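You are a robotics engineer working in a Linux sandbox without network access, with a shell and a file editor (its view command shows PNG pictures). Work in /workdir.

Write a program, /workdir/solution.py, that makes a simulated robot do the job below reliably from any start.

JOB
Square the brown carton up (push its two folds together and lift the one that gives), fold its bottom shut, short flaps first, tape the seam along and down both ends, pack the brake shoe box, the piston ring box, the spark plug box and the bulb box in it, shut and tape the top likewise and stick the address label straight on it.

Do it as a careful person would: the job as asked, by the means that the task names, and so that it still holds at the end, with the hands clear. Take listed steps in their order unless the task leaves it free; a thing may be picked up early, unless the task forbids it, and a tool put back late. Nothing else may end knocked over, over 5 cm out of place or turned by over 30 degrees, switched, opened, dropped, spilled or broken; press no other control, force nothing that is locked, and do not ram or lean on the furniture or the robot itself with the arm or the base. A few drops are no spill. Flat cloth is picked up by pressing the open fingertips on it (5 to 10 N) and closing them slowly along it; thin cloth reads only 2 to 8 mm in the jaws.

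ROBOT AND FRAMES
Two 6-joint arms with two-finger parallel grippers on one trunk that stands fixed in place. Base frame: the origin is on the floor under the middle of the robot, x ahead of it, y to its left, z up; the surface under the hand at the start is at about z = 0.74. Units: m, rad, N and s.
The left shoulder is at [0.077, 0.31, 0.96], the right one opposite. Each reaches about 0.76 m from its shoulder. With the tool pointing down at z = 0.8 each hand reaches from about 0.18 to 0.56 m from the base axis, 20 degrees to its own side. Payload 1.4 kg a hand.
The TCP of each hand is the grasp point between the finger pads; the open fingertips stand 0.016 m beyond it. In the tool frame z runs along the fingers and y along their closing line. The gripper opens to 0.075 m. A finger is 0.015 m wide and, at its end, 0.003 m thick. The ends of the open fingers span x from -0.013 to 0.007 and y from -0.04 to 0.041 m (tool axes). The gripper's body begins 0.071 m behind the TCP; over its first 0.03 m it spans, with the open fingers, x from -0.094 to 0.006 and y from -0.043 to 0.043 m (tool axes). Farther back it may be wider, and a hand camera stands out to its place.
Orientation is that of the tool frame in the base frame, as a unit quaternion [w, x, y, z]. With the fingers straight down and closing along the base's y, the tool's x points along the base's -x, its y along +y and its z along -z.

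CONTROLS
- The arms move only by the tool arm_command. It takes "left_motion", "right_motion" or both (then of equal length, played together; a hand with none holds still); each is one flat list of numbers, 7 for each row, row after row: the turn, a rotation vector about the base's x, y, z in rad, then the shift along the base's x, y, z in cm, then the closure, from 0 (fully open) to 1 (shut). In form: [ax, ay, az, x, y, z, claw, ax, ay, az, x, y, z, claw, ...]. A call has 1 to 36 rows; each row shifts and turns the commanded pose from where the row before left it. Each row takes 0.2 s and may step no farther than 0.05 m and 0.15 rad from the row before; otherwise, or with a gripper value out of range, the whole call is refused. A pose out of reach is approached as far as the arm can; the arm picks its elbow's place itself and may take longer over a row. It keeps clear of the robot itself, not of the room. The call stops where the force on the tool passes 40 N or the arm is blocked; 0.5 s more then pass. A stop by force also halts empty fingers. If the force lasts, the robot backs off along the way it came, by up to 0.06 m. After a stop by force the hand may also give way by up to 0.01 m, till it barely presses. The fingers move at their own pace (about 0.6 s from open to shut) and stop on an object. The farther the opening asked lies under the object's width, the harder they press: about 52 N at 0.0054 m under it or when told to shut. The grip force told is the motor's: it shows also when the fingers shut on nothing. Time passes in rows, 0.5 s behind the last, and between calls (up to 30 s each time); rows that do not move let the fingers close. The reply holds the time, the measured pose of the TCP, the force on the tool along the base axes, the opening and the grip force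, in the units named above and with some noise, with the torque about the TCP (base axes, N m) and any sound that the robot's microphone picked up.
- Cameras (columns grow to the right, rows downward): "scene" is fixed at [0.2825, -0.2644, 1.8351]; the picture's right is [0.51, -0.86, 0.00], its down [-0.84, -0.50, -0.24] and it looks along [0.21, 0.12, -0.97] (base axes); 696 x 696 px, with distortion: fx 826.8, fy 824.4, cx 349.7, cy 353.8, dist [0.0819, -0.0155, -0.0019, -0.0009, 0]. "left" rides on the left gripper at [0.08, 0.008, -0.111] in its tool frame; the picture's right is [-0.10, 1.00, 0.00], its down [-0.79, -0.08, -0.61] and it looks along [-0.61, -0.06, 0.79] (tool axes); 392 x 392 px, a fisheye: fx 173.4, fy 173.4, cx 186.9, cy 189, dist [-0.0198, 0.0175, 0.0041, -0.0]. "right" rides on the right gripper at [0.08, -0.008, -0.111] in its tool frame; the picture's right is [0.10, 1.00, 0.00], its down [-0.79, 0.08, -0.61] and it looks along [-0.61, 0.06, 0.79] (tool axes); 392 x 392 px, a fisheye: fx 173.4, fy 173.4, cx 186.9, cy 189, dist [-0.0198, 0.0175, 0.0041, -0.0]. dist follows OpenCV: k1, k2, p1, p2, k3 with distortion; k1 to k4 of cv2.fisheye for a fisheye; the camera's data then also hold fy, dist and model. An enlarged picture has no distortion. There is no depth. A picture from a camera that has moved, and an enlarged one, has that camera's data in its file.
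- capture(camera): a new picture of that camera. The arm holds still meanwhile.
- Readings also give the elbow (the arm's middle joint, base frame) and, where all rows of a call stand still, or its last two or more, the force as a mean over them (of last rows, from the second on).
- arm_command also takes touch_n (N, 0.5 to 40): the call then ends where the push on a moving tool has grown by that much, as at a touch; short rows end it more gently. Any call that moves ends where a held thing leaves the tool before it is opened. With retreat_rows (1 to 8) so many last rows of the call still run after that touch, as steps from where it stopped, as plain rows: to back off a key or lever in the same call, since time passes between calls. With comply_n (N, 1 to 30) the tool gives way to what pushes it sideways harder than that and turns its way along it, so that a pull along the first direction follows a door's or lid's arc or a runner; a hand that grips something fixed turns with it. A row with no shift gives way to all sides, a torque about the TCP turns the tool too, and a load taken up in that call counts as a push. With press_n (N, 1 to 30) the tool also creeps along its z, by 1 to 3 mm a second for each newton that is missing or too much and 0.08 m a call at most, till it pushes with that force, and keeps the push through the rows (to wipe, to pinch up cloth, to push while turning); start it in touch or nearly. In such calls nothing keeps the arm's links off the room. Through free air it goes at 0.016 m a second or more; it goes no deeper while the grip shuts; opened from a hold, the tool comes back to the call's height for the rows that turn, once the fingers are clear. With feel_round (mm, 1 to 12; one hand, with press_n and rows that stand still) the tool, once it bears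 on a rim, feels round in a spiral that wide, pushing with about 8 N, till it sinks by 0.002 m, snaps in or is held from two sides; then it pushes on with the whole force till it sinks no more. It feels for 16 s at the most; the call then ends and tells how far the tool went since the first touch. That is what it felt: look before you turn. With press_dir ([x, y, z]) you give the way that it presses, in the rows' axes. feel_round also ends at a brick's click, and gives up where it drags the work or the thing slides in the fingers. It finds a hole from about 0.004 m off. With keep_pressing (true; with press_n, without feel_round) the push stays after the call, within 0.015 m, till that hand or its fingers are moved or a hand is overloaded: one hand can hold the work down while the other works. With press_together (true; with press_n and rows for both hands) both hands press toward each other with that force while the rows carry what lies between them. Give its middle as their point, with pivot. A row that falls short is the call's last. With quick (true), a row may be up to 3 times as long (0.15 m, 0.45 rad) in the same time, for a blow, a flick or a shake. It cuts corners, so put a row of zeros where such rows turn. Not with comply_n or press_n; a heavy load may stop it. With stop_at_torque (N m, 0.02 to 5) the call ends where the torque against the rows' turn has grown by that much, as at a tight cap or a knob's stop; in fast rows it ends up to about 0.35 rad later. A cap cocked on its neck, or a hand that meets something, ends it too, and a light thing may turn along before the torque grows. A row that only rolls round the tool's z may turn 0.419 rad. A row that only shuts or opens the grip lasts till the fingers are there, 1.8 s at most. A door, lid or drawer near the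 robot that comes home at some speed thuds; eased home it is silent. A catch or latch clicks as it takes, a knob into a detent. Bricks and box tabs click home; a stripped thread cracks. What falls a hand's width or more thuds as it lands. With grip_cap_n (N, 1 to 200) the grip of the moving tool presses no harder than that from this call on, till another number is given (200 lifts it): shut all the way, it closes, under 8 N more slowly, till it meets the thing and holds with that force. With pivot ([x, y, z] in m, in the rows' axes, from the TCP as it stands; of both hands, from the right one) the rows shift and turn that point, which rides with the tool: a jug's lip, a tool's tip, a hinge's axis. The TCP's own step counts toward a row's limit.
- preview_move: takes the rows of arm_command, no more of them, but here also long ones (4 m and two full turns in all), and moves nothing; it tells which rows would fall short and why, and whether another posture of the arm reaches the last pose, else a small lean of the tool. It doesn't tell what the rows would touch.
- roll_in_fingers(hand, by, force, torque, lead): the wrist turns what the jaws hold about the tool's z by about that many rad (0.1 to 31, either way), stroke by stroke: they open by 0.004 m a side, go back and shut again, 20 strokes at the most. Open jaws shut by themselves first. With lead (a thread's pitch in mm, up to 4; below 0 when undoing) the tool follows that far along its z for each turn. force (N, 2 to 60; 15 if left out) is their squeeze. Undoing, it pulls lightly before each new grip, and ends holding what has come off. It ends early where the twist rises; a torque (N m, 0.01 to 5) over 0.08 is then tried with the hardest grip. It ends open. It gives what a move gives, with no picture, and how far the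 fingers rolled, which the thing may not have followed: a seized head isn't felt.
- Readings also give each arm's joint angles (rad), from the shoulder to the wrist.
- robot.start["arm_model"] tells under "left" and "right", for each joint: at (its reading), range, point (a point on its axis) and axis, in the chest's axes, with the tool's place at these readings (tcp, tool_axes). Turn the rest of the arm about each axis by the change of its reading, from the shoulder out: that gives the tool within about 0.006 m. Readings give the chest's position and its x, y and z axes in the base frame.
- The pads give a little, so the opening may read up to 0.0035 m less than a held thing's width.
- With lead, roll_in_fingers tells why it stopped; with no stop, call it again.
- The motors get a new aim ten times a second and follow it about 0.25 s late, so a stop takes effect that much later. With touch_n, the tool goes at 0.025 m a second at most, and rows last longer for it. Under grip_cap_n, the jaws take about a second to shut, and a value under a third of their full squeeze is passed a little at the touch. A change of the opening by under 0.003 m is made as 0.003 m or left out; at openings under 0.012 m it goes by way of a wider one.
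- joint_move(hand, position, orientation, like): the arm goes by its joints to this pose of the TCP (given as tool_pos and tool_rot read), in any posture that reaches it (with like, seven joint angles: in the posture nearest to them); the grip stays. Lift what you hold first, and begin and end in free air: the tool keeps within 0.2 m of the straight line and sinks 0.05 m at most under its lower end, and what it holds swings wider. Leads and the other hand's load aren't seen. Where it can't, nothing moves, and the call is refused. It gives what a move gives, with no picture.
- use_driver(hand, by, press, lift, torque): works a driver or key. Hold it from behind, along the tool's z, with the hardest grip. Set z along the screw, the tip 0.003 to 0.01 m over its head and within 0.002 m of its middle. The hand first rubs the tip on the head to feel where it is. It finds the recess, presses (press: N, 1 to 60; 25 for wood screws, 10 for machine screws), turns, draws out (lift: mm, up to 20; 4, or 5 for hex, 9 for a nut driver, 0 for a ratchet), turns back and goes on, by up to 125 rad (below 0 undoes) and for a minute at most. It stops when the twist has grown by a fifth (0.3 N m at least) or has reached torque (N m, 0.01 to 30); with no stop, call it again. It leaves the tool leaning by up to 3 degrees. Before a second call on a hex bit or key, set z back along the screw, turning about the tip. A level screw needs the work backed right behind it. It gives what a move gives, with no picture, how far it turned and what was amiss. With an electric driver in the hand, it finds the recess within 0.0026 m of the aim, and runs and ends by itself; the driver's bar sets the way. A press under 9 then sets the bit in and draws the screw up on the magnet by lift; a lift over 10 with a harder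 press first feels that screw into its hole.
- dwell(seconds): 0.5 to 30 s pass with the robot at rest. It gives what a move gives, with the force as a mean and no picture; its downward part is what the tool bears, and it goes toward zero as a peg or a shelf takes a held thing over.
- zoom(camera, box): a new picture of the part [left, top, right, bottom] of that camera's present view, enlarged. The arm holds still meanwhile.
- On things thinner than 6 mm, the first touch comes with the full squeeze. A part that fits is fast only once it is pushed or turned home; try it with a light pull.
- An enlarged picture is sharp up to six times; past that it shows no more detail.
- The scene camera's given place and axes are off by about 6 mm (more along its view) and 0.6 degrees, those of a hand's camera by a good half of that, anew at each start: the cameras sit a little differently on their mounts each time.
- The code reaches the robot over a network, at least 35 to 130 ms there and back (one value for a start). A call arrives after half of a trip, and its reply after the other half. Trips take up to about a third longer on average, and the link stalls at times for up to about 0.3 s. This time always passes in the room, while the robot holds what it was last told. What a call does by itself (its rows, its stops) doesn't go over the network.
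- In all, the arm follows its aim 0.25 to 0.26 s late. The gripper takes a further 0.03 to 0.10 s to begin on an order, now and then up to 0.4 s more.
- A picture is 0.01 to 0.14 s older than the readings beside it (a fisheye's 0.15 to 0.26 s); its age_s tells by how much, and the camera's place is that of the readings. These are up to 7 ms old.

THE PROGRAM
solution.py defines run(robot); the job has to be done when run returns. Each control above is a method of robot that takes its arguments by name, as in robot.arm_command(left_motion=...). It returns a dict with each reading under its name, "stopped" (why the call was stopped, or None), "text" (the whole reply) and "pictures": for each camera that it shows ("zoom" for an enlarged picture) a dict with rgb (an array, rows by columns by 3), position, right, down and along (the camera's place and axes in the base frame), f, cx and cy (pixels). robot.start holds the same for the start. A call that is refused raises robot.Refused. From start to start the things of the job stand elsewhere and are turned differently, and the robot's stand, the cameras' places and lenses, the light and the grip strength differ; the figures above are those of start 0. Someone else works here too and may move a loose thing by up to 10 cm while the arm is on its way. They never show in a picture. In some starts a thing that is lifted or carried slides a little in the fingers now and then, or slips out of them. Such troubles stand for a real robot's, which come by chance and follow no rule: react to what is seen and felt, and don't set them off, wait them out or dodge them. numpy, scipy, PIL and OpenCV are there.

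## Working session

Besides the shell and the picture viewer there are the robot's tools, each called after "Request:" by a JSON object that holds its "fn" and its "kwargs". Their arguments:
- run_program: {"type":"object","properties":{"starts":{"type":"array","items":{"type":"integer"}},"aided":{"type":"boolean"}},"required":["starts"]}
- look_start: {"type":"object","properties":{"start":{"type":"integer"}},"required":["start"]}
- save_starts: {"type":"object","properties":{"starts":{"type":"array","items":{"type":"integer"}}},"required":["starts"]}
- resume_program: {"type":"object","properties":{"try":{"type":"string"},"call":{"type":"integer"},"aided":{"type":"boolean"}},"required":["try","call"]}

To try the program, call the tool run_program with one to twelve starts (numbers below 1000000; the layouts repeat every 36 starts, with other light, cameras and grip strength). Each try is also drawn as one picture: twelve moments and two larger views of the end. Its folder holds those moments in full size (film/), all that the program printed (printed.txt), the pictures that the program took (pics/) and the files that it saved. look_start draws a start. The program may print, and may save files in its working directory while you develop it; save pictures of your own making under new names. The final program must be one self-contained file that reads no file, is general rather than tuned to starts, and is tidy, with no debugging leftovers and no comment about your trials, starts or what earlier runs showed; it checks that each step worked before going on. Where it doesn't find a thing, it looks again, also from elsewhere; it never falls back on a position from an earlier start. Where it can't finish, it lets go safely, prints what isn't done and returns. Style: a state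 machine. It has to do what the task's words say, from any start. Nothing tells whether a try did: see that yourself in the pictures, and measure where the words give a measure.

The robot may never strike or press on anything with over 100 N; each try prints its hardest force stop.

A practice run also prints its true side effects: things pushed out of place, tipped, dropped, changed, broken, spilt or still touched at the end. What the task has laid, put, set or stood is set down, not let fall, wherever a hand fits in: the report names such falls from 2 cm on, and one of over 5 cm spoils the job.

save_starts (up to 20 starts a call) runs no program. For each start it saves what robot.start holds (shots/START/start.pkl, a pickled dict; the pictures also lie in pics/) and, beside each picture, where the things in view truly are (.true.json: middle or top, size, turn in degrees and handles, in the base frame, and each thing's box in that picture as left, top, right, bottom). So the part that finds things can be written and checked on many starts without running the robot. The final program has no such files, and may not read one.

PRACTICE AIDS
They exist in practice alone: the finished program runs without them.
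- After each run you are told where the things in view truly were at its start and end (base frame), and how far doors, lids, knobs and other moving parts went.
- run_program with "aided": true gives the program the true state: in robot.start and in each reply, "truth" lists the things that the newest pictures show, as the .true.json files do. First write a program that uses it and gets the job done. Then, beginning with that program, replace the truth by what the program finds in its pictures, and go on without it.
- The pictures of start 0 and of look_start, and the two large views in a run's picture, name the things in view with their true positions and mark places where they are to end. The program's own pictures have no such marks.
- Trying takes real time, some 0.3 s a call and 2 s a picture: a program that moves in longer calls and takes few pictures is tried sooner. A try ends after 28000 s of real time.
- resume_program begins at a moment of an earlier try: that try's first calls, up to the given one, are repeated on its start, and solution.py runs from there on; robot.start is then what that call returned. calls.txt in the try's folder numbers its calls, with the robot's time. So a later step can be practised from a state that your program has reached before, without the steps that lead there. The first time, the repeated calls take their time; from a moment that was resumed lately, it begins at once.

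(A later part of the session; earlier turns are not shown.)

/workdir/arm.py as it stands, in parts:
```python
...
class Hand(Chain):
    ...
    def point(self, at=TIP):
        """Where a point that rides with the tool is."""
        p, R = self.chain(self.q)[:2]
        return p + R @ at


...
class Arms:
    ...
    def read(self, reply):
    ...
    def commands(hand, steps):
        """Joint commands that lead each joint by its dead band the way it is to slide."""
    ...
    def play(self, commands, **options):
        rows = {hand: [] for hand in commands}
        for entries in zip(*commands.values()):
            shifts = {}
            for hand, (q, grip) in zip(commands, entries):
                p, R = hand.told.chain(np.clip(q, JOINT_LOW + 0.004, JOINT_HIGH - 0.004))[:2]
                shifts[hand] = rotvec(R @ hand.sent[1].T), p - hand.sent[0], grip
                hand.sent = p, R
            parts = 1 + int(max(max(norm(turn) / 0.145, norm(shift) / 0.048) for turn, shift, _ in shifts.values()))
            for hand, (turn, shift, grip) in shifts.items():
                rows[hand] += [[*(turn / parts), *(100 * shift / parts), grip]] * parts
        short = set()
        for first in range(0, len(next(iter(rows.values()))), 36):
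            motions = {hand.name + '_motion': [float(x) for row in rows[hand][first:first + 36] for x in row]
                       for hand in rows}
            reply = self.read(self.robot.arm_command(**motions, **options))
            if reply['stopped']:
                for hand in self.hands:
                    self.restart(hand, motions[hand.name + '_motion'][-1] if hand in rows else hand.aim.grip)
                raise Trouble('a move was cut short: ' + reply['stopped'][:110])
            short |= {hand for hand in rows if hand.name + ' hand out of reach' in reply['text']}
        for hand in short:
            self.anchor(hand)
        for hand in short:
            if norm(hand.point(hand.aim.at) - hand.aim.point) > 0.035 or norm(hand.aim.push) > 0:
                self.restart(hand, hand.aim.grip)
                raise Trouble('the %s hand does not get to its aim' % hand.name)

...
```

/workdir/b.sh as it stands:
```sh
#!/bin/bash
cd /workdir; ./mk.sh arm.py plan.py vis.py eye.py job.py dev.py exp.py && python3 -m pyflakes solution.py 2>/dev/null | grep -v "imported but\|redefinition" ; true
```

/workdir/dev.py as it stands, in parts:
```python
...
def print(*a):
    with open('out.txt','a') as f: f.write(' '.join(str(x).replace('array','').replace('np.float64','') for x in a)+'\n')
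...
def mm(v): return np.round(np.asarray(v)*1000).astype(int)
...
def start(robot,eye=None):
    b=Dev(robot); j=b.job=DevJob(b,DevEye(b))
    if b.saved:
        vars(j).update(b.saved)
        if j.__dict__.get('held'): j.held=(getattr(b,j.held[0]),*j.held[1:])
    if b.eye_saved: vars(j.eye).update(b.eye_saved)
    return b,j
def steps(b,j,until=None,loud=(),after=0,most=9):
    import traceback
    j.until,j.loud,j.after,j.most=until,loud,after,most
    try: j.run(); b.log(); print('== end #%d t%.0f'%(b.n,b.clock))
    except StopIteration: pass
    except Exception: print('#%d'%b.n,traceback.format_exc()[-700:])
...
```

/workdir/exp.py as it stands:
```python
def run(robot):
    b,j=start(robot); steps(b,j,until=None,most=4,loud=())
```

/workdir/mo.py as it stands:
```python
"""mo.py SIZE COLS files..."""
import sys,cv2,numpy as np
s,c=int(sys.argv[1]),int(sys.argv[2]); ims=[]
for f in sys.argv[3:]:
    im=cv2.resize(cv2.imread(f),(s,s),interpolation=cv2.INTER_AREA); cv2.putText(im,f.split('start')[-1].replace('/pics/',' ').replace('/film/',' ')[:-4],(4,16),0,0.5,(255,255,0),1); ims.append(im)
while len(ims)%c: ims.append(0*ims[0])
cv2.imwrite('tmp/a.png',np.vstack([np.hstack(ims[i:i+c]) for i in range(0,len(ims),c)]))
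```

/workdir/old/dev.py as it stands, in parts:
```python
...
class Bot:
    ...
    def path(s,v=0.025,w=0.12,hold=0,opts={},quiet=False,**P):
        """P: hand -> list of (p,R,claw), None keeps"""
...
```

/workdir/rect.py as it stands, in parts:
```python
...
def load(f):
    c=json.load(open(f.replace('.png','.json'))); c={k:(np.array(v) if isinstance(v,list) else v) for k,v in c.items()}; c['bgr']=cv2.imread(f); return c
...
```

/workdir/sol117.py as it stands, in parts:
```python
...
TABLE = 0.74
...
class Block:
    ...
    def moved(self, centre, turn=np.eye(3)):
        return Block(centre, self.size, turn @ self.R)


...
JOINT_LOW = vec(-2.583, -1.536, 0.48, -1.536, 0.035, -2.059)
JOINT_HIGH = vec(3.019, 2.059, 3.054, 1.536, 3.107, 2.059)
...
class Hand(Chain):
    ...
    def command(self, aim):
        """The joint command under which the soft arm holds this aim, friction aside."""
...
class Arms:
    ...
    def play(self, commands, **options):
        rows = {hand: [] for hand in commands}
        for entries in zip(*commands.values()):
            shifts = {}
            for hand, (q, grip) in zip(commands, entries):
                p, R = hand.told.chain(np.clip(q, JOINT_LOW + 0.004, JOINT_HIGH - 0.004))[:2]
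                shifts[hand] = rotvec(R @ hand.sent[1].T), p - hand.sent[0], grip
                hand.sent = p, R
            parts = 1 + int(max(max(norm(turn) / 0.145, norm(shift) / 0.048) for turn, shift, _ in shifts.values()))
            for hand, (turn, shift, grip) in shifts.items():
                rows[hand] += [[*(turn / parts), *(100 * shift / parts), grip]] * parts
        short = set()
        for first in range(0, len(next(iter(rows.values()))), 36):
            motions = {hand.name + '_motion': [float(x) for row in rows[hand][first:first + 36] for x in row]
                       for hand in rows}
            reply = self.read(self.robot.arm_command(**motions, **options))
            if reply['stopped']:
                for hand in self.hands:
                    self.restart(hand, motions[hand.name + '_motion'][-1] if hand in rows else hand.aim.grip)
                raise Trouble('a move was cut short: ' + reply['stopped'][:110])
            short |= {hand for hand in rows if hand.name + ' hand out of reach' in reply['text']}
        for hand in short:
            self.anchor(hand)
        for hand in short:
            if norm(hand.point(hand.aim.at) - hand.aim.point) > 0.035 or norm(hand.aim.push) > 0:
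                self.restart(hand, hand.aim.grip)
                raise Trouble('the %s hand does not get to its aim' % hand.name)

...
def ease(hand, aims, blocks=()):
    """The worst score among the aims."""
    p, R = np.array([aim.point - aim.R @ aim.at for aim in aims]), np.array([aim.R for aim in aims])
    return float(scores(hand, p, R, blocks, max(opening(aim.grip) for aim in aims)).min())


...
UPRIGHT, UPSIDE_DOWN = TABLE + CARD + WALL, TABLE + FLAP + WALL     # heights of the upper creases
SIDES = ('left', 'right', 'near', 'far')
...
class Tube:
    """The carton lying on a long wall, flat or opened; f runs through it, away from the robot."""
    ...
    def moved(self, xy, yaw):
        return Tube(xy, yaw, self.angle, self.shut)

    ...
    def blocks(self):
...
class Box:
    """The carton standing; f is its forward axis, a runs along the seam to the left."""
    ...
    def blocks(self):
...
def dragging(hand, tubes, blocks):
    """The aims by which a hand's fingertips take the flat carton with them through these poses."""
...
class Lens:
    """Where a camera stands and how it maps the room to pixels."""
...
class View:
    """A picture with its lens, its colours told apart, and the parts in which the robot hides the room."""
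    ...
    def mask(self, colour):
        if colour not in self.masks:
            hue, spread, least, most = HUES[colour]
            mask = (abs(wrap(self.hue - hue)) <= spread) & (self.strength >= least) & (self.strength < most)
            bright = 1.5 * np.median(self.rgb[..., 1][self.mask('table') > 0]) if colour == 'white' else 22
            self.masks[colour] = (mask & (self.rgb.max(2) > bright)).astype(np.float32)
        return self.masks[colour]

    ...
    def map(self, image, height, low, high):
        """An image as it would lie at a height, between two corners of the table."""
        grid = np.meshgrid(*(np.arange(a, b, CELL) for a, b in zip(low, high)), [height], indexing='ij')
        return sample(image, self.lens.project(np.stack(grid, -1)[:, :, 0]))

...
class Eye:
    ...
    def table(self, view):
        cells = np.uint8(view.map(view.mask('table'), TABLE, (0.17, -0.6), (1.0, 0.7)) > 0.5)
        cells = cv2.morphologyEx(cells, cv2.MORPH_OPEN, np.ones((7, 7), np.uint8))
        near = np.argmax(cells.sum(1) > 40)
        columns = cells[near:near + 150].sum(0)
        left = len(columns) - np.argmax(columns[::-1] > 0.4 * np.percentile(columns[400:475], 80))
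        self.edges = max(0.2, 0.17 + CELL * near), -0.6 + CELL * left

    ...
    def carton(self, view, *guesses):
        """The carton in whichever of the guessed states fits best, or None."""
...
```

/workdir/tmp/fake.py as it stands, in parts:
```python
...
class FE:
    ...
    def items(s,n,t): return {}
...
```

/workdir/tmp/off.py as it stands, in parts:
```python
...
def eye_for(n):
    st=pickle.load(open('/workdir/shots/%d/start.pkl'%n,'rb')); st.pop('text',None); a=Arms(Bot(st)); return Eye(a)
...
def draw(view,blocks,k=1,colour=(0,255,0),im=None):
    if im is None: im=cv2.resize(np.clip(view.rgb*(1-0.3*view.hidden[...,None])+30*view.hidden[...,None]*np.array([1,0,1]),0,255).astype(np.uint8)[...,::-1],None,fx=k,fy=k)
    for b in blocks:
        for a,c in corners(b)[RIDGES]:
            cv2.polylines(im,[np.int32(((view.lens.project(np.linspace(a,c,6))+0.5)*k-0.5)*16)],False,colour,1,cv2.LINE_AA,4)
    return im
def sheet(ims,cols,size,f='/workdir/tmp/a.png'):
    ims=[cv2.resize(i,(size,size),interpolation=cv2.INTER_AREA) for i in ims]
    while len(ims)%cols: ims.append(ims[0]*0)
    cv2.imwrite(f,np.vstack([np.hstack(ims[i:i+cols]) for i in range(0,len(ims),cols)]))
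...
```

```bash
cd /workdir && ls runs/117_start133/pics | grep png | tail -32 | tr '\n' ' '; echo; ls runs/117_start139/pics | grep png | tail -30 | tr '\n' ' '; echo; ls runs/117_start132/pics | grep png | tail -40 | tr '\n' ' '; echo; tail -130 runs/117_start139/calls.txt | tr '\n' ';' | sed 's/ s / /g; s/arm_command/A/g; s/capture/C/g; s/dwell/D/g' | head -c 900
```

```text
208_zoom.png 222_zoom.png 233_zoom.png 242_right.png 259_right.png 303_zoom.png 306_zoom.png 313_zoom.png 317_zoom.png 324_zoom.png 328_zoom.png 335_zoom.png 338_zoom.png 346_zoom.png 348_zoom.png 350_zoom.png 359_right.png 407_zoom.png 411_zoom.png 419_zoom.png 420_scene.png 429_zoom.png 432_zoom.png 439_zoom.png 443_zoom.png 451_zoom.png 460_zoom.png 469_zoom.png 479_zoom.png 488_zoom.png 497_zoom.png 506_zoom.png 
074_scene.png 075_scene.png 076_scene.png 083_left.png 098_scene.png 108_left.png 121_scene.png 122_zoom.png 126_zoom.png 139_zoom.png 140_zoom.png 144_zoom.png 157_zoom.png 158_zoom.png 162_zoom.png 175_zoom.png 176_zoom.png 180_zoom.png 193_zoom.png 194_zoom.png 197_zoom.png 210_zoom.png 211_zoom.png 215_zoom.png 228_zoom.png 229_zoom.png 232_zoom.png 245_zoom.png 246_zoom.png 250_zoom.png 
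551_scene.png 559_left.png 569_zoom.png 578_zoom.png 592_zoom.png 595_zoom.png 608_zoom.png 619_zoom.png 625_right.png 667_zoom.png 670_zoom.png 678_zoom.png 681_zoom.png 688_zoom.png 691_zoom.png 699_zoom.png 701_zoom.png 703_zoom.png 711_right.png 755_zoom.png 756_scene.png 764_right.png 793_zoom.png 794_scene.png 803_right.png 824_scene.png 832_right.png 853_scene.png 861_right.png 878_scene.png 886_right.png 909_zoom.png 910_scene.png 918_right.png 940_zoom.png 941_scene.png 949_right.png 977_zoom.png 978_scene.png 982_right.png 
107 229.3 A;108 230.1 joint_move;109 231.9 A;110 233.7 A;111 234.7 joint_move;112 235.9 A;113 237.7 A;114 238.5 joint_move;115 243.3 A;116 246.3 A;117 246.4 zoom;118 246.8 zoom;119 253.1 A;120 257.9 A;121 257.9 zoom;122 260.1 A;123 261.3 A;124 262.1 joint_move;125 263.9 A;126 265.7 A;127 266.5 joint_move;128 267.7 A;129 269.5 A;130 270.3 joint_move;131 275.2 A;132 278.3 A;133 278.4 zoom;134 279.0 zoom;135 285.5 A;136 290.1 A;137 290.1 zoom;138 292.4 A;139 293.4 A;140 294.2 joint_move;141 296.0 A;142 297.8 A;143 298.6 joint_move;144 299.8 A;145 301.6 A;146 302.4 joint_move;147 307.2 A;148 310.0 A;149 310.2 zoom;150 310.6 zoom;151 317.1 A;152 321.8 A;153 322.1 zoom;154 324.4 A;155 325.6 A;156 326.4 joint_move;157 328.2 A;158 330.0 A;159 330.9 joint_move;160 332.1 A;161 333.9 A;162 334.7 joint_move;163 339.3 A;164 342.3 A;165 342.4 zoom;166 342.9 zoom;167 349.2 A;168 354.1 A;169 354.1 zoom;
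```

```bash
cd /workdir && p=runs/117_start133/pics; q=runs/117_start139/pics; python3 mo.py 380 4 $p/407_zoom.png $p/411_zoom.png $p/419_zoom.png $p/420_scene.png $p/429_zoom.png $p/432_zoom.png $p/439_zoom.png $p/443_zoom.png $p/451_zoom.png $q/121_scene.png $q/122_zoom.png $q/126_zoom.png; cp tmp/a.png tmp/b.png; p=runs/117_start132/pics; python3 mo.py 380 4 $p/756_scene.png $p/764_right.png $p/794_scene.png $p/803_right.png $p/824_scene.png $p/832_right.png runs/117_start132/film/10_1999s.png runs/117_start132/film/11_2171s.png;  sed -n 690,800p runs/117_start132/calls.txt | tr '\n' ';' | sed 's/ s / /g; s/arm_command/A/g; s/capture/C/g; s/dwell/D/g; s/joint_move/J/g'; echo; sed -n 95,122p runs/117_start139/calls.txt | tr '\n' ';' | sed 's/ s / /g; s/arm_command/A/g; s/capture/C/g; s/dwell/D/g; s/joint_move/J/g'
```

```text
690 1408.0 A;691 1416.4 A;692 1417.5 D;693 1418.4 A;694 1419.5 D;695 1421.7 A;696 1422.6 A;697 1425.0 A;698 1426.2 A;699 1428.5 A;700 1432.9 A;701 1437.1 A;702 1437.2 zoom;703 1437.5 C;704 1444.2 A;705 1445.2 D;706 1446.2 A;707 1447.2 D;708 1448.2 A;709 1449.2 D;710 1450.5 D;711 1450.6 C;712 1453.2 A;713 1454.3 D;714 1455.2 A;715 1456.3 D;716 1458.1 A;717 1459.4 A;718 1463.8 A;719 1464.9 D;720 1465.8 A;721 1466.9 D;722 1467.8 A;723 1468.9 D;724 1469.8 A;725 1472.4 A;726 1473.3 A;727 1474.1 A;728 1475.3 A;729 1477.1 A;730 1477.8 J;731 1478.8 A;732 1480.0 A;733 1481.8 A;734 1482.5 J;735 1483.9 A;736 1485.6 A;737 1486.4 J;738 1487.6 A;739 1492.0 A;740 1492.0 zoom;741 1492.5 C;742 1498.9 A;743 1499.9 D;744 1500.9 A;745 1501.9 D;746 1502.8 A;747 1503.9 D;748 1504.8 A;749 1506.2 D;750 1506.2 C;751 1509.7 A;752 1510.8 D;753 1511.7 A;754 1512.7 D;755 1513.7 A;756 1514.7 D;757 1516.3 A;758 1517.5 A;759 1521.8 A;760 1522.8 D;761 1523.8 A;762 1524.8 D;763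 1525.8 A;764 1526.8 D;765 1527.8 A;766 1530.3 A;767 1531.4 A;768 1533.1 A;769 1534.9 A;770 1539.1 A;771 1539.1 C;772 1546.2 A;773 1547.3 D;774 1548.2 A;775 1549.3 D;776 1550.3 A;777 1551.4 D;778 1552.7 D;779 1552.8 C;780 1556.2 A;781 1557.2 D;782 1558.2 A;783 1559.2 D;784 1560.2 A;785 1561.2 D;786 1563.0 A;787 1564.3 A;788 1568.5 A;789 1569.6 D;790 1570.5 A;791 1571.6 D;792 1572.5 A;793 1573.6 D;794 1574.5 A;795 1577.2 A;796 1578.2 A;797 1579.9 A;798 1581.3 A;799 1585.4 A;800 1585.5 C;
95 204.8 A;96 206.0 A;97 207.6 A;98 209.0 A;99 210.2 A;100 212.6 A;101 212.7 C;102 214.4 zoom;103 220.3 A;104 225.3 A;105 225.4 zoom;106 227.7 A;107 229.3 A;108 230.1 J;109 231.9 A;110 233.7 A;111 234.7 J;112 235.9 A;113 237.7 A;114 238.5 J;115 243.3 A;116 246.3 A;117 246.4 zoom;118 246.8 zoom;119 253.1 A;120 257.9 A;121 257.9 zoom;122 260.1 A;
```

View /workdir/tmp/b.png

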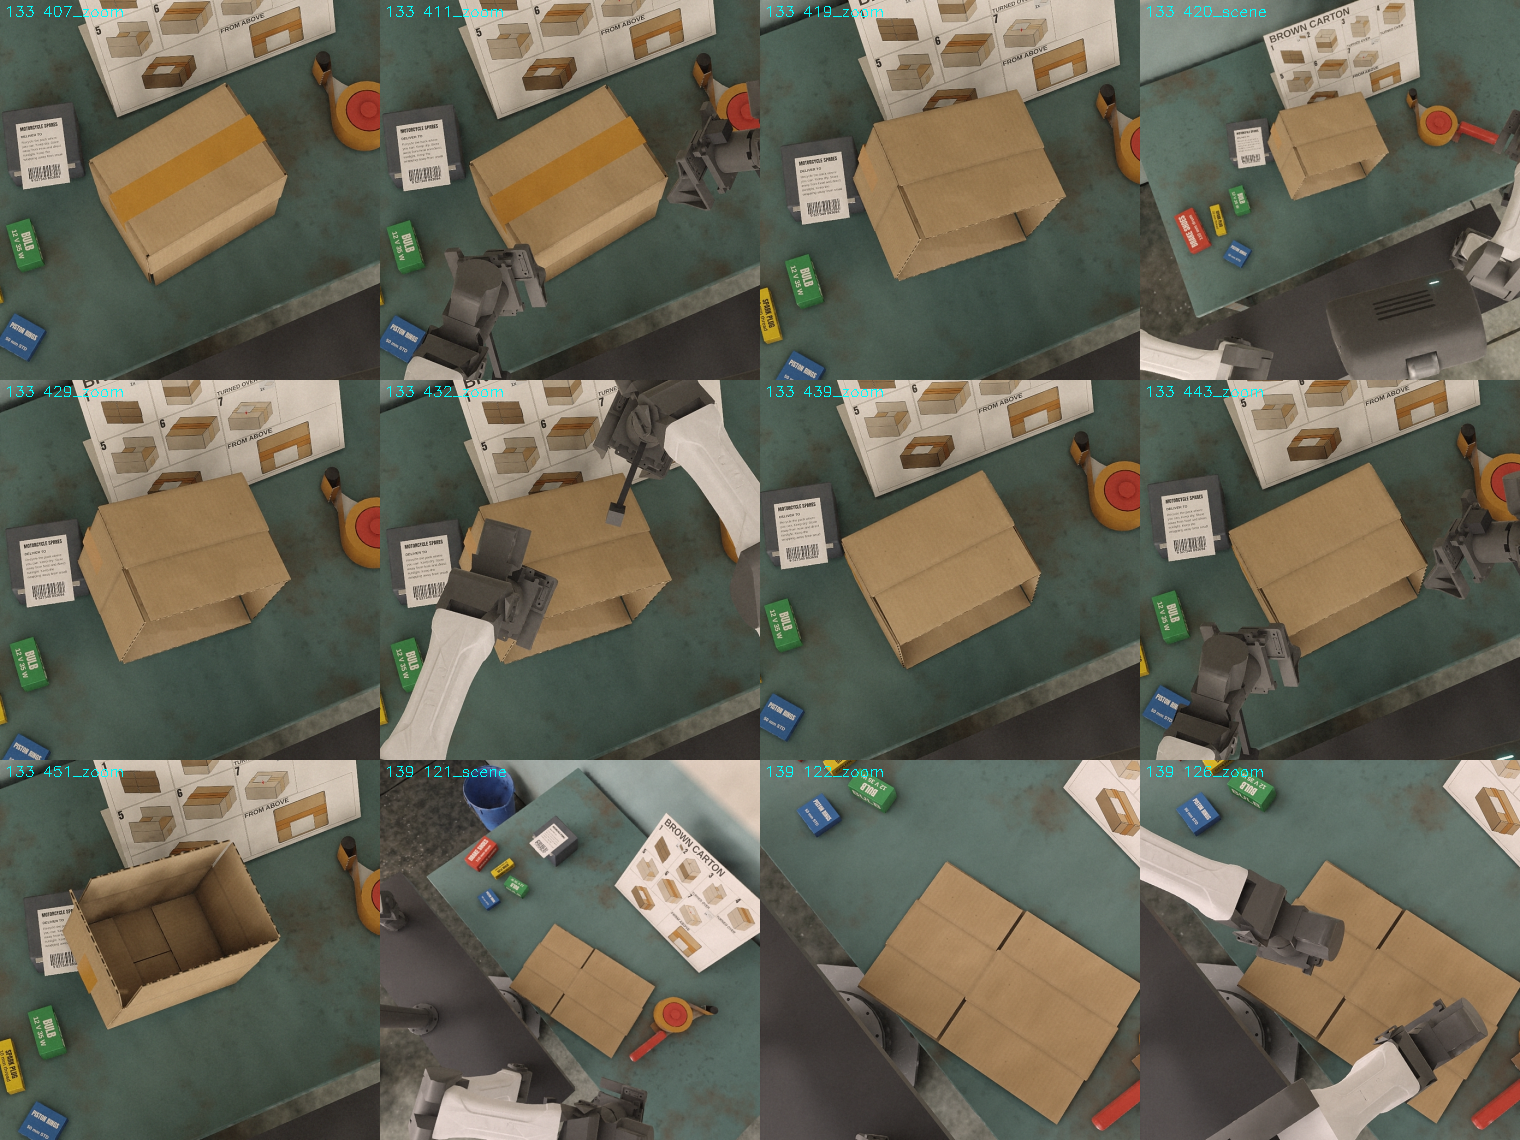

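View /workdir/tmp/a.png

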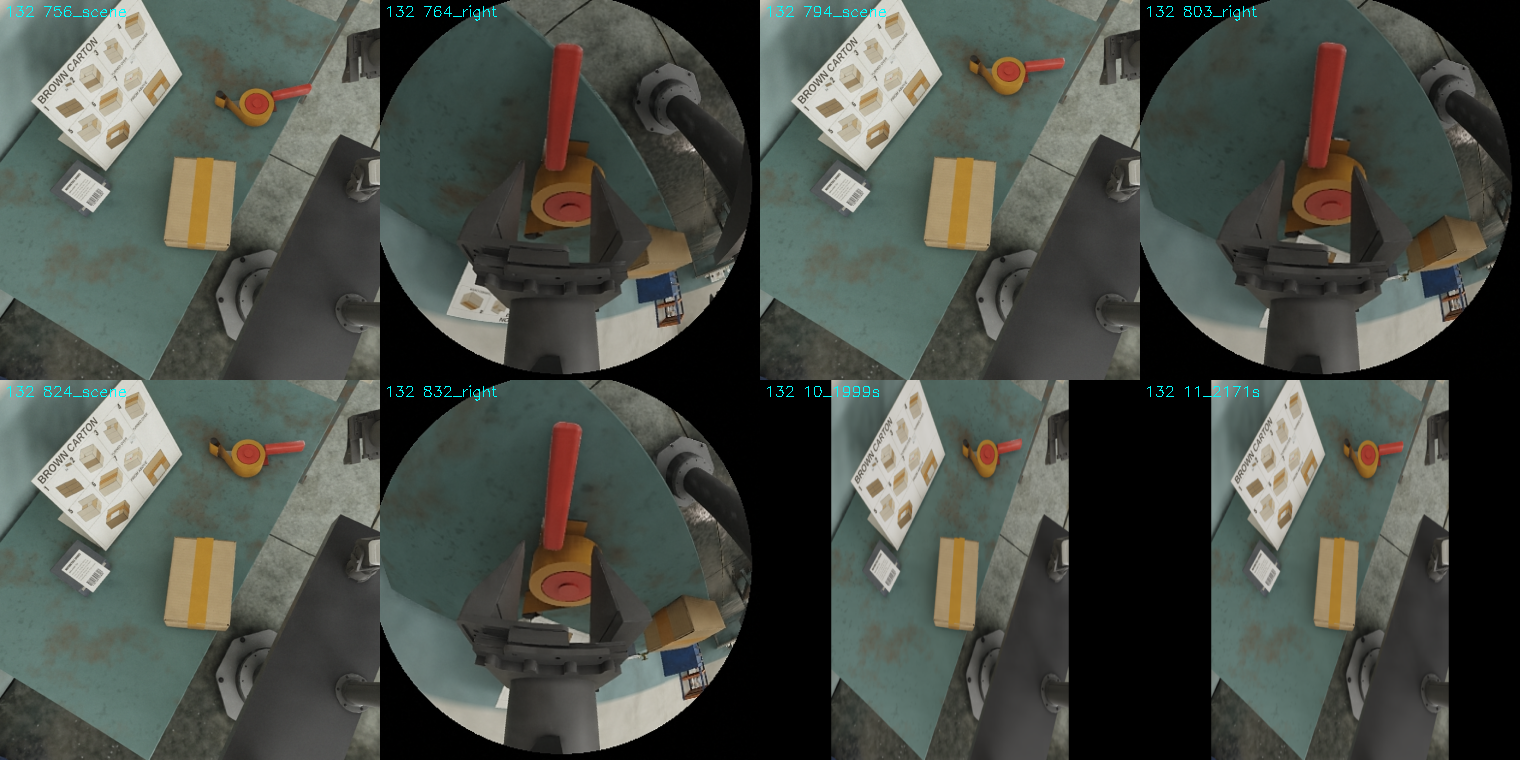

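```bash
cd /workdir; sed -n 1,233p vis.py | sed -n 10,150p
```

```text
# --------------------------------------------------------------------------
HUES = {    # direction and half width in degrees, least and most strength, in logs of red and blue over green
    'table': (-170, 40, 0.1, 0.42), 'card': (-60, 18, 0.19, 9), 'red': (-14, 13, 0.35, 9),
    'yellow': (-88, 9, 0.5, 9), 'green': (-143, 17, 0.42, 9), 'blue': (138, 24, 0.3, 9), 'white': (0, 180, 0, 0.14),
    'tape': (-65, 23, 0.55, 9)}
TABLE_TINT = vec(-0.22, 0, -0.05)
CELL = 0.002                  # of maps of the table
CORNERS = np.array(list(product((-0.5, 0.5), repeat=3)))
RIDGES = np.array([(i, j) for i in range(8) for j in range(i) if i ^ j in (1, 2, 4)])


def corners(block):
    return block.centre + (CORNERS * block.size) @ block.R.T


def hides(block, eye, points):
    """Whether the block lies between the eye and each point."""
    start, ways = (eye - block.centre) @ block.R, (points - eye) @ block.R + 1e-12
    bounds = np.array([(side * block.size - start) / ways for side in (-0.5, 0.5)])
    return bounds.min(0).max(-1) < np.minimum(bounds.max(0).min(-1), 1)


def sample(image, pixels, order=1, outside=0):
    return map_coordinates(image, (pixels[..., 1], pixels[..., 0]), order=order, cval=outside)


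def climb(worth, start, steps, rounds):
    """Goes uphill in steps that are halved each round; tells where it got to and the worth there."""
    x, best = np.array(start, float), worth(start)
    for scale in 0.5 ** np.arange(rounds):
        before = -np.inf
        while best > before:
            before = best
            for step in scale * np.vstack([np.diag(steps), -np.diag(steps)]):
                value = worth(x + step)
                if value > best + 1:
                    x, best = x + step, value
    return x, best


class Lens:
    """Where a camera stands and how it maps the room to pixels."""

    def __init__(self, picture):
        self.position = np.array(picture['position'], float)
        self.R = frame(picture['along'], np.array(picture['right']))
        self.focal, self.centre = vec(picture['f'], picture.get('fy', picture['f'])), vec(picture['cx'], picture['cy'])
        self.fisheye = picture.get('model') == 'fisheye'
        self.dist = vec(*picture.get('dist', ()), 0, 0, 0, 0, 0)[:5]

    def moved(self, turn, pivot, shift):
        lens = copy(self)
        lens.position, lens.R = pivot + shift + turn @ (self.position - pivot), turn @ self.R
        return lens

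    def project(self, points):
        d = (points - self.position) @ self.R
        if self.fisheye:
            aside = np.linalg.norm(d[..., :2], axis=-1, keepdims=True) + 1e-12
            angle = np.minimum(np.arctan2(aside, d[..., 2:]), 1.7)
            flat = d[..., :2] / aside * angle * np.polyval([*self.dist[3::-1], 1], angle ** 2)
        else:
            k1, k2, p1, p2, k3 = self.dist
            flat = d[..., :2] / np.maximum(d[..., 2:], 0.02)
            r2 = np.minimum((flat ** 2).sum(-1, keepdims=True), 1)
            flat = flat * (np.polyval([k3, k2, k1, 1], r2) + 2 * flat @ [[p2], [p1]]) + r2 * (p2, p1)
        return self.centre + self.focal * flat

    def scale(self, points):
        """Pixels to a metre at these points."""
        return self.focal[0] / np.linalg.norm(points - self.position, axis=-1)


class View:
    """A picture with its lens, its colours told apart, and the parts in which the robot hides the room."""

    def __init__(self, rgb, lens):
        self.lens = lens
        rgb = cv2.GaussianBlur(rgb.astype(np.float32), (0, 0), 0.7) + 3
        self.rgb = rgb * np.exp(-self.table_tint(rgb)).astype(np.float32)
        red, green, blue = np.log(self.rgb).transpose(2, 0, 1)
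        self.hue = np.degrees(np.arctan2(blue - green, red - green))
        self.strength = np.hypot(red - green, blue - green)
        self.shape, self.masks = green.shape, {}
        self.hidden = (self.rgb.max(2) < 12).astype(np.uint8)

    def table_tint(self, rgb):
        """The camera's colour cast, told from the table."""
        pixels = self.lens.project(np.array(list(product(np.arange(0.3, 0.66, 0.01), np.arange(-0.6, 0.3, 0.01), [TABLE]))))
        logs = np.log(np.column_stack([sample(plane, pixels, 0, 1) for plane in rgb.transpose(2, 0, 1)]))
        tints = (logs - logs[:, 1:2] - TABLE_TINT)[logs[:, 1] > 3.5]
        tint = ZERO
        for reach in (0.15, 0.1, 0.07, 0.05):
            near = np.linalg.norm(tints - tint, axis=1) < reach
            tint = np.median(tints[near], axis=0) if near.sum() > 30 else tint
        return tint

    def mask(self, colour):
        if colour not in self.masks:
            hue, spread, least, most = HUES[colour]
            mask = (abs(wrap(self.hue - hue)) <= spread) & (self.strength >= least) & (self.strength < most)
            bright = 1.5 * np.median(self.rgb[..., 1][self.mask('table') > 0]) if colour == 'white' else 22
            self.masks[colour] = (mask & (self.rgb.max(2) > bright)).astype(np.float32)
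        return self.masks[colour]

    def shade(self, colour):
        """How much of a colour each pixel holds; unlike the mask it mixes evenly across an edge."""
        if colour == 'white':
            return self.rgb.min(2)
        hue = HUES[colour][0]
        return self.rgb @ np.float32((cos(hue), -cos(hue) - sin(hue), sin(hue)))

    def paint(self, image, points, value=1, lens=None):
        """Fills the convex hull of some points of the room."""
        pixels = np.clip((lens or self.lens).project(points), -2000, 2000)
        cv2.fillConvexPoly(image, cv2.convexHull(np.int32(16 * pixels)), value, shift=4)

    def cover(self, blocks, lens=None):
        image = np.zeros(self.shape, np.uint8)
        for block in blocks:
            ends = corners(block)[RIDGES]
            self.paint(image, np.linspace(ends[:, 0], ends[:, 1], 5 if self.lens.fisheye else 2).reshape(-1, 3), 1, lens)
        return image

    def evidence(self, colour):
        """For each pixel, how much it speaks for a thing of this colour being there."""
        return (1.3 * self.mask(colour) - 0.3 - 0.7 * self.mask('table')) * (1 - self.hidden)

    def map(self, image, height, low, high):
        """An image as it would lie at a height, between two corners of the table."""
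        grid = np.meshgrid(*(np.arange(a, b, CELL) for a, b in zip(low, high)), [height], indexing='ij')
        return sample(image, self.lens.project(np.stack(grid, -1)[:, :, 0]))

    def rims(self, colour, height, low, high):
        """The outlines of the patches of a colour as they would lie at a height, the largest first."""
        cells = np.uint8(self.map(self.mask(colour) * (1 - self.hidden), height, low, high) > 0.5)
        cells = cv2.morphologyEx(cells, cv2.MORPH_CLOSE, np.ones((3, 3), np.uint8))
        cells = cv2.morphologyEx(cells, cv2.MORPH_OPEN, np.ones((3, 3), np.uint8))
        rims = cv2.findContours(cells, cv2.RETR_EXTERNAL, cv2.CHAIN_APPROX_NONE)[0]
        return [np.float32(low + CELL * rim[:, 0, ::-1]) for rim in sorted(rims, key=cv2.contourArea, reverse=True)]
```

```bash
cd /workdir && cat exp.py; cat > tmp/u.py <<'P'
import sys; sys.path.insert(0,'/workdir/tmp')
from off import *
def vw(run,st,name):
    d='/workdir/runs/%d_start%d/pics/%s'%(run,st,name); pic=json.load(open(d+'.json')); pic['rgb']=cv2.imread(d+'.png')[...,::-1]
    return View(pic['rgb'],Lens(pic))
P
cat > tmp/u1.py <<'P'
from u import *
e=eye_for(33); ims=[]
for n in ('077_scene','078_scene','084_scene'):
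    v=vw(117,141,n); e.table(v); print(n,e.edges)
ims.append(cv2.cvtColor(np.uint8(255*v.mask('table')),cv2.COLOR_GRAY2BGR)); ims.append(cv2.cvtColor(np.uint8(255*v.map(v.mask('table'),TABLE,(0.17,-0.6),(1.0,0.7))),cv2.COLOR_GRAY2BGR))
e=eye_for(25)
for n in ('407_zoom','419_zoom'):
    v=vw(117,133,n)
    for g in (Tube((0.475,-0.11),5,90,True),Box((0.41,-0.11),5,UPSIDE_DOWN,dict.fromkeys(SIDES,90))):
        c=e.carton(v,g); print(n,type(g).__name__,c and (mm(c.c),c.yaw),e.quality)
    ims.append(cv2.cvtColor(np.uint8(255*v.mask('card')),cv2.COLOR_GRAY2BGR))
    c=e.carton(v,Tube((0.475,-0.11),5,90,True))
ims.append(draw(v,(c or Tube((0.475,-0.11),5,90,True)).blocks())); ims.append(cv2.cvtColor(np.uint8(np.clip(v.strength*500,0,255)),cv2.COLOR_GRAY2BGR))
sheet(ims,3,400)
e=eye_for(31); t=Tube((0.347,-0.151),12,2)
for goal in (Tube((0.37,-0.16),-3,2),Tube((0.43,-0.19),-3,2)):
  for h in e.arms.hands:
    aims=dragging(h,[t.moved(t.c+k*(goal.c-t.c),t.yaw+k*(goal.yaw-t.yaw)) for k in np.linspace(0,1,4)],[])
    for a in (aims[0],aims[-1]): print(h.name,mm(a.point),np.degrees(h.command(a)).round(),'%.2f'%ease(h,[a]))
print(np.degrees(JOINT_LOW).round(),np.degrees(JOINT_HIGH).round())
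P
cd tmp; python3 u1.py; cd ..; sed -n 800,850p runs/117_start132/calls.txt | tr '\n' ';' | sed 's/ s / /g; s/arm_command/A/g; s/capture/C/g; s/dwell/D/g; s/joint_move/J/g'; ls runs/117_start137/pics | grep png | sed -n 22,60p | tr '\n' ' '
```

```text
def run(robot):
    b,j=start(robot); steps(b,j,until=None,most=4,loud=())
077_scene (np.float64(0.202), np.float64(0.44400000000000006))
078_scene (np.float64(0.202), np.float64(0.45400000000000007))
084_scene (np.float64(0.202), np.float64(0.45200000000000007))
407_zoom Tube (array([ 463, -102,  740]), np.float64(7.561959549913454)) (np.float64(0.5544554455445545), 0.973329832326794)
407_zoom Box (array([ 422, -108,  927]), np.float64(7.320715957511126)) (np.float64(0.7419354838709677), 0.9888825649781826)
419_zoom Tube (array([ 528, -118,  740]), np.float64(-5.472978021515848)) (np.float64(0.21511627906976744), 0.9854003870367195)
419_zoom Box (array([ 481, -123,  927]), np.float64(-2.9674488400221035)) (np.float64(0.2891566265060241), 0.9834294124862014)
left [296 -80 752] [58. 52. 83. 38. 90.  0.] 1.08
left [339 -78 752] [54. 58. 74. 43. 90. -0.] 1.07
right [ 354 -354  752] [-10.  26. 129.  18.  90.   0.] 1.10
right [ 325 -358  752] [-12.  21. 136.  15.  90.   0.] 1.10
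left [296 -80 752] [ 58.  41. 107.  14.  90.  -0.] 1.10
left [ 399 -108  752] [50. 57. 77. 29. 90.  0.] 1.07
right [ 354 -354  752] [-10.  26. 129.  18.  90.   0.] 1.10
right [ 385 -388  752] [-15.  32. 119.  22.  90.   0.] 1.10
[-148.  -88.   28.  -88.    2. -118.] [173. 118. 175.  88. 178. 118.]
800 1585.5 C;801 1592.3 A;802 1593.4 D;803 1594.3 A;804 1595.3 D;805 1596.3 A;806 1597.3 D;807 1598.7 D;808 1598.7 C;809 1601.9 A;810 1602.9 D;811 1604.7 A;812 1606.0 A;813 1610.0 A;814 1611.1 D;815 1612.0 A;816 1613.0 D;817 1614.0 A;818 1615.0 D;819 1616.0 A;820 1618.6 A;821 1619.5 A;822 1621.1 A;823 1622.2 A;824 1626.4 A;825 1626.5 C;826 1633.7 A;827 1634.8 D;828 1635.7 A;829 1636.8 D;830 1637.7 A;831 1638.8 D;832 1640.1 D;833 1640.1 C;834 1643.1 A;835 1644.1 D;836 1645.9 A;837 1647.2 A;838 1651.2 A;839 1652.3 D;840 1653.2 A;841 1654.3 D;842 1655.3 A;843 1656.4 D;844 1657.3 A;845 1659.9 A;846 1660.8 A;847 1661.6 A;848 1662.8 A;849 1664.6 A;850 1665.3 J;074_right.png 077_scene.png 078_scene.png 079_scene.png 090_left.png 1000_right.png 1016_scene.png 1025_right.png 1041_scene.png 1050_right.png 1066_scene.png 1075_right.png 107_scene.png 1091_scene.png 1099_right.png 1115_scene.png 1124_right.png 1140_scene.png 1149_right.png 1165_scene.png 1174_right.png 117_left.png 1190_scene.png 1199_right.png 1215_scene.png 1224_right.png 1240_scene.png 1249_right.png 1269_zoom.png 1270_scene.png 1279_right.png 1295_scene.png 1304_right.png 1315_scene.png 1324_right.png 132_scene.png 1340_scene.png 1349_right.png 1360_scene.png 
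```

View /workdir/tmp/a.png

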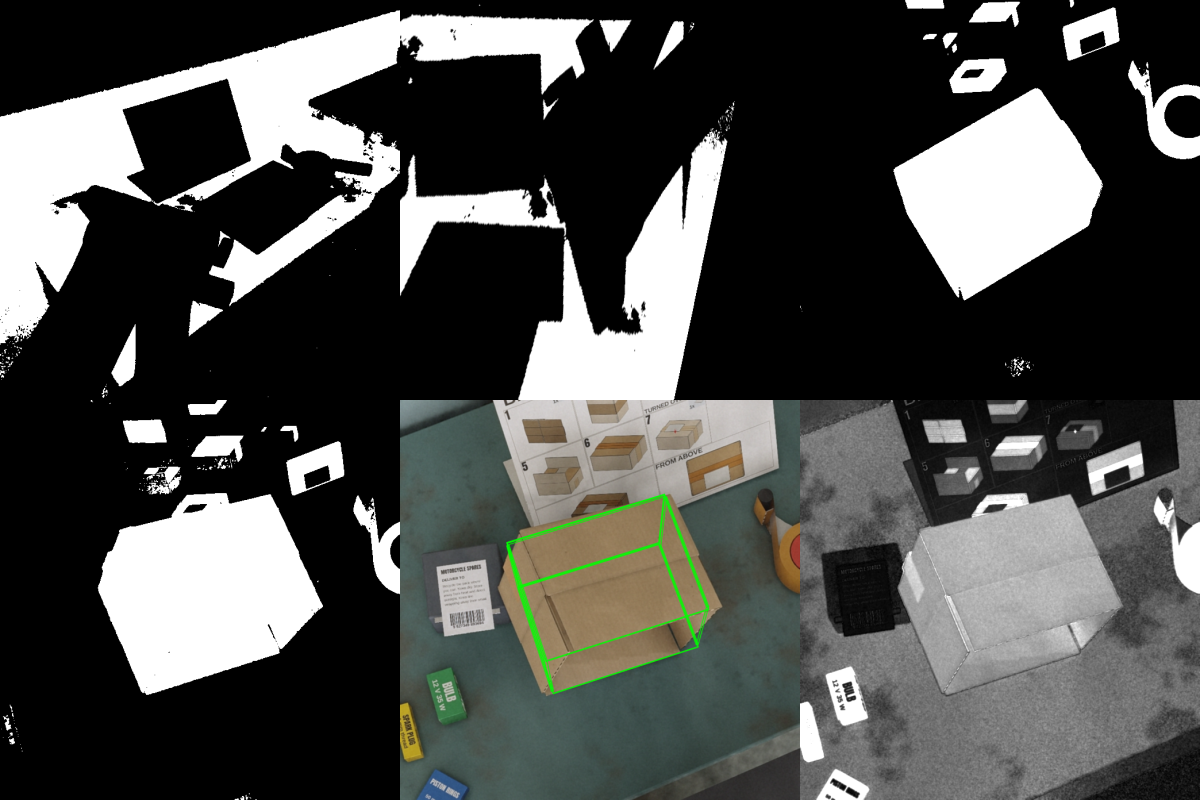

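```bash
cd /workdir && python3 - <<'P'
def sub(f,a,b):
    s=open(f).read(); assert s.count(a)==1,(f,a,s.count(a)); open(f,'w').write(s.replace(a,b))
sub('arm.py',"            short |= {hand","            if 'out of reach' in reply['text']: print('  TEXT',reply['text'][:420],[(h.name,np.degrees(c[-1][0]).round(),np.degrees(h.q).round(),mm(h.aim.point),mm(h.point())) for h,c in commands.items()],len(motions[next(iter(motions))])//7)  #DEV\n            short |= {hand")
open('exp.py','w').write("def run(robot):\n    b,j=start(robot); steps(b,j,until='stand',most=0,loud=())\n")
P
./b.sh; sed -n 140,168p dev.py; p=runs/117_start137/pics; ls $p | grep png | sort -n | sed -n 21,50p | tr '\n' ' '; python3 mo.py 300 5 $(ls $p | grep png | sort -n | sed -n 29,43p | sed "s#^#$p/#")
```

```text
        if view.taken[1] or g and roll_of(g): print(' #%d gun'%s.arms.n,g and roll_of(g),g and mm(g.centre[:2]),g and t and 'e%s %.0f'%(mm(g.centre-t['centre'])[:2],wrap(place_of(g)[2]-t['yaw'])))
        return g
class DevJob(Job):
    def __getattribute__(s,name):
        if name!='state' and name==object.__getattribute__(s,'__dict__').get('state'):
            b=s.arms; print('==',name,'#%d'%b.n,'t%.0f'%b.clock,'r%.0f'%((time.time()-T0)/60)); b.quiet=name not in s.loud; b.watch=cs if 'left wall' in b.T else None; b.log()
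            if name==s.until and s.strokes>=s.after or s.setbacks>s.most: raise StopIteration
        return object.__getattribute__(s,name)
def start(robot,eye=None):
    b=Dev(robot); j=b.job=DevJob(b,DevEye(b))
    if b.saved:
        vars(j).update(b.saved)
        if j.__dict__.get('held'): j.held=(getattr(b,j.held[0]),*j.held[1:])
    if b.eye_saved: vars(j.eye).update(b.eye_saved)
    return b,j
def steps(b,j,until=None,loud=(),after=0,most=9):
    import traceback
    j.until,j.loud,j.after,j.most=until,loud,after,most
    try: j.run(); b.log(); print('== end #%d t%.0f'%(b.n,b.clock))
    except StopIteration: pass
    except Exception: print('#%d'%b.n,traceback.format_exc()[-700:])
def gun_true(b):
    g=b.T['red tape gun']; G=b.right.R@TAPE_GRIP.T
    a=unit(G@[-.093,-.018,0]); t=unit(np.array(g['handles'][0])-g['centre']); G=turned(np.cross(a,t))@G
    return np.array(g['centre']),G
def gs(b):
    B=true_carton(b,b.job.carton); c,G=gun_true(b); p=c+G@ROLLER-B.c-CARD*Z
    return 'roller %s lean %.0f side %.0f %.0f'%(mm([p@B.a,p@B.f,p[2]]),48-np.degrees(np.arctan2(-G[2,0],-G[:,0]@B.a)),np.degrees(np.arcsin(G[2,2])),np.degrees(np.arcsin(G[:,2]@B.a)))+('' if 'red tape gun' in b.seen else '(old)')
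def first_state(): pass
070_right.png 074_right.png 077_scene.png 078_scene.png 079_scene.png 090_left.png 107_scene.png 117_left.png 132_scene.png 142_left.png 160_scene.png 170_right.png 182_scene.png 192_right.png 206_scene.png 215_right.png 233_scene.png 242_right.png 256_scene.png 265_right.png 282_scene.png 291_right.png 308_scene.png 317_right.png 334_scene.png 343_right.png 360_scene.png 369_right.png 390_zoom.png 391_scene.png 
```

View /workdir/tmp/a.png

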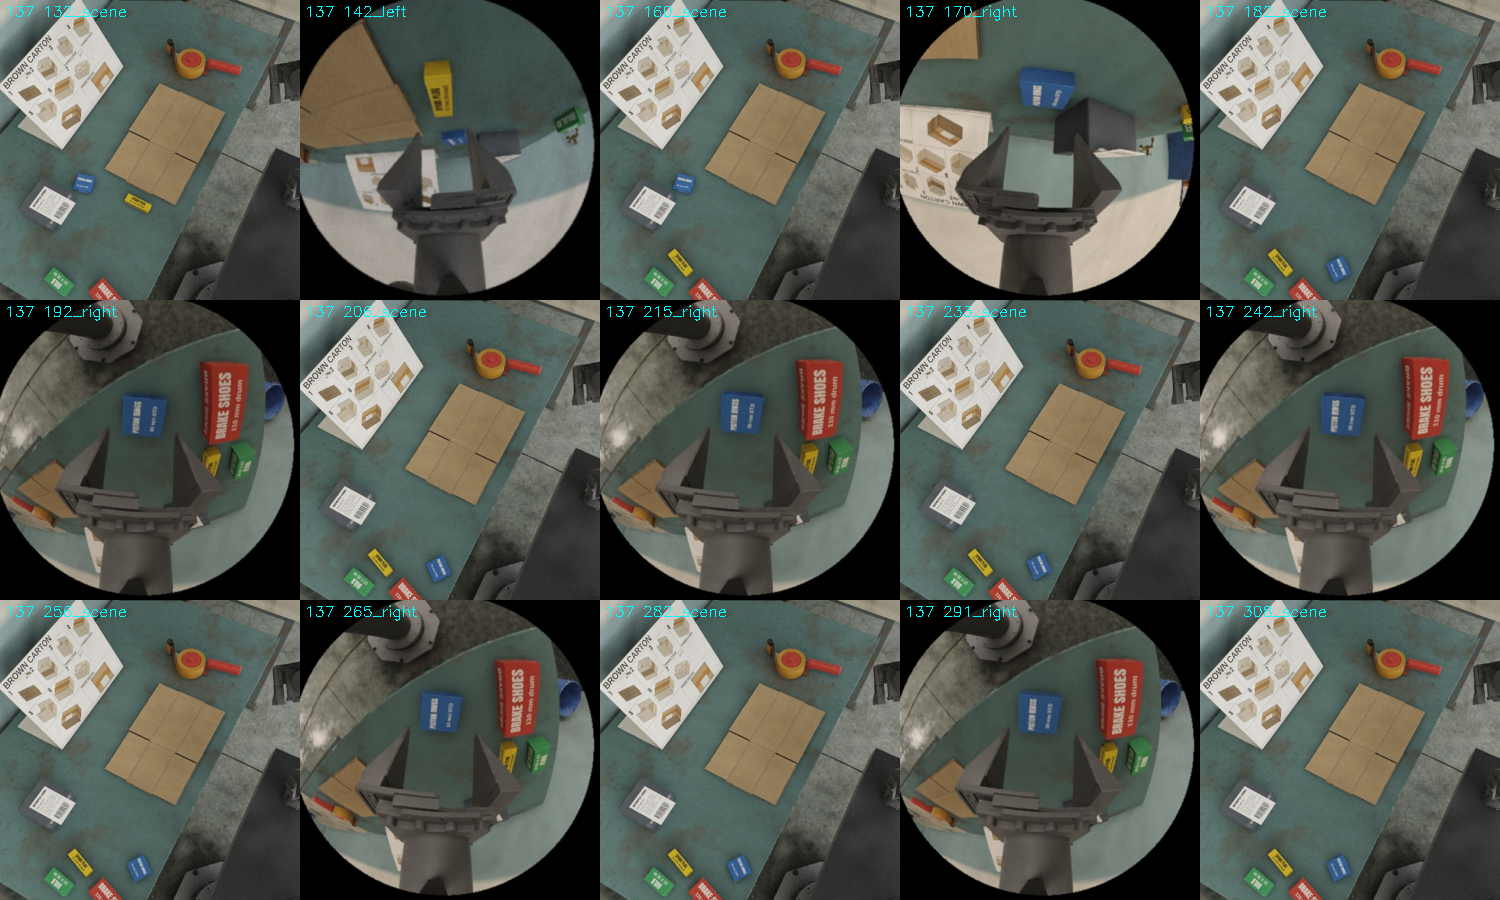

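Request:
{"fn": "run_program", "kwargs": {"starts": [139], "aided": true}}

```text
start 139: the program ran to its end; ended at 0 s after 0 calls; force stops 0; side effects: none; picture: runs/118_start139/film.png
truly, at the start (base frame, m): brown carton middle [0.352, -0.136, 0.742], turned -74.0 degrees; brake shoe box middle [0.267, 0.079, 0.758], turned -87.0 degrees; brown carton inside top [0.309, -0.149, 0.828], turned -74.0 degrees; piston ring box middle [0.328, 0.231, 0.75], turned -93.0 degrees; spark plug box middle [0.387, 0.061, 0.752], turned -164.0 degrees; bulb box middle [0.43, 0.201, 0.759], turned 108.0 degrees; address label middle [0.615, 0.24, 0.815], turned -88.0 degrees; brown carton left bottom flap middle [0.256, -0.127, 0.749], turned to 0.0 degrees (shut 90.0, open 0.0); brown carton front bottom flap middle [0.262, -0.162, 0.742], turned to 0.0 degrees (shut 90.0, open 0.0); brown carton left wall middle [0.342, -0.102, 0.749], turned to 2.0 degrees (shut 90.0, open 0.0); brown carton left top flap middle [0.429, -0.078, 0.749], turned to 0.0 degrees (shut 90.0, open 0.0); brown carton front top flap middle [0.442, -0.11, 0.742], turned to 0.0 degrees (shut 90.0, open 0.0); brown carton back bottom flap middle [0.309, -0.325, 0.752], turned to 0.0 degrees (shut 90.0, open 0.0); brown carton back wall middle [0.399, -0.3, 0.752], turned to 178.0 degrees (shut 90.0, open 0.0); brown carton back top flap middle [0.489, -0.274, 0.752], turned to 0.0 degrees (shut 90.0, open 0.0); label feeder middle [0.641, 0.24, 0.777], turned -88.0 degrees
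truly, at the end (base frame, m): brown carton middle [0.352, -0.136, 0.742], turned -74.0 degrees; brake shoe box middle [0.267, 0.079, 0.758], turned -87.0 degrees; brown carton inside top [0.309, -0.149, 0.828], turned -74.0 degrees; piston ring box middle [0.328, 0.231, 0.75], turned -93.0 degrees; spark plug box middle [0.387, 0.061, 0.752], turned -164.0 degrees; bulb box middle [0.43, 0.201, 0.759], turned 108.0 degrees; address label middle [0.615, 0.24, 0.815], turned -88.0 degrees; brown carton left bottom flap middle [0.256, -0.127, 0.749], turned to 0.0 degrees (shut 90.0, open 0.0); brown carton front bottom flap middle [0.262, -0.162, 0.742], turned to 0.0 degrees (shut 90.0, open 0.0); brown carton left wall middle [0.342, -0.102, 0.749], turned to 2.0 degrees (shut 90.0, open 0.0); brown carton left top flap middle [0.429, -0.078, 0.749], turned to 0.0 degrees (shut 90.0, open 0.0); brown carton front top flap middle [0.442, -0.11, 0.742], turned to 0.0 degrees (shut 90.0, open 0.0); brown carton back bottom flap middle [0.309, -0.325, 0.752], turned to 0.0 degrees (shut 90.0, open 0.0); brown carton back wall middle [0.399, -0.3, 0.752], turned to 178.0 degrees (shut 90.0, open 0.0); brown carton back top flap middle [0.489, -0.274, 0.752], turned to 0.0 degrees (shut 90.0, open 0.0); label feeder middle [0.641, 0.24, 0.777], turned -88.0 degrees
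truly, parts that move: brown carton left bottom flap turns from 90 (shut) to 0 (open) degrees: 0 at the start, 0 to 0 on the way, 0 at the end; brown carton front bottom flap turns from 90 (shut) to 0 (open) degrees: 0 at the start, 0 to 0 on the way, 0 at the end; brown carton left wall turns from 90 (shut) to 0 (open) degrees: 2 at the start, 2 to 2 on the way, 2 at the end; brown carton left top flap turns from 90 (shut) to 0 (open) degrees: 0 at the start, 0 to 0 on the way, 0 at the end; brown carton front top flap turns from 90 (shut) to 0 (open) degrees: 0 at the start, 0 to 0 on the way, 0 at the end; brown carton back bottom flap turns from 90 (shut) to 0 (open) degrees: 0 at the start, 0 to 0 on the way, 0 at the end; brown carton back wall turns from 90 (shut) to 0 (open) degrees: 178 at the start, 178 to 178 on the way, 178 at the end; brown carton back top flap turns from 90 (shut) to 0 (open) degrees: 0 at the start, 0 to 0 on the way, 0 at the end
```

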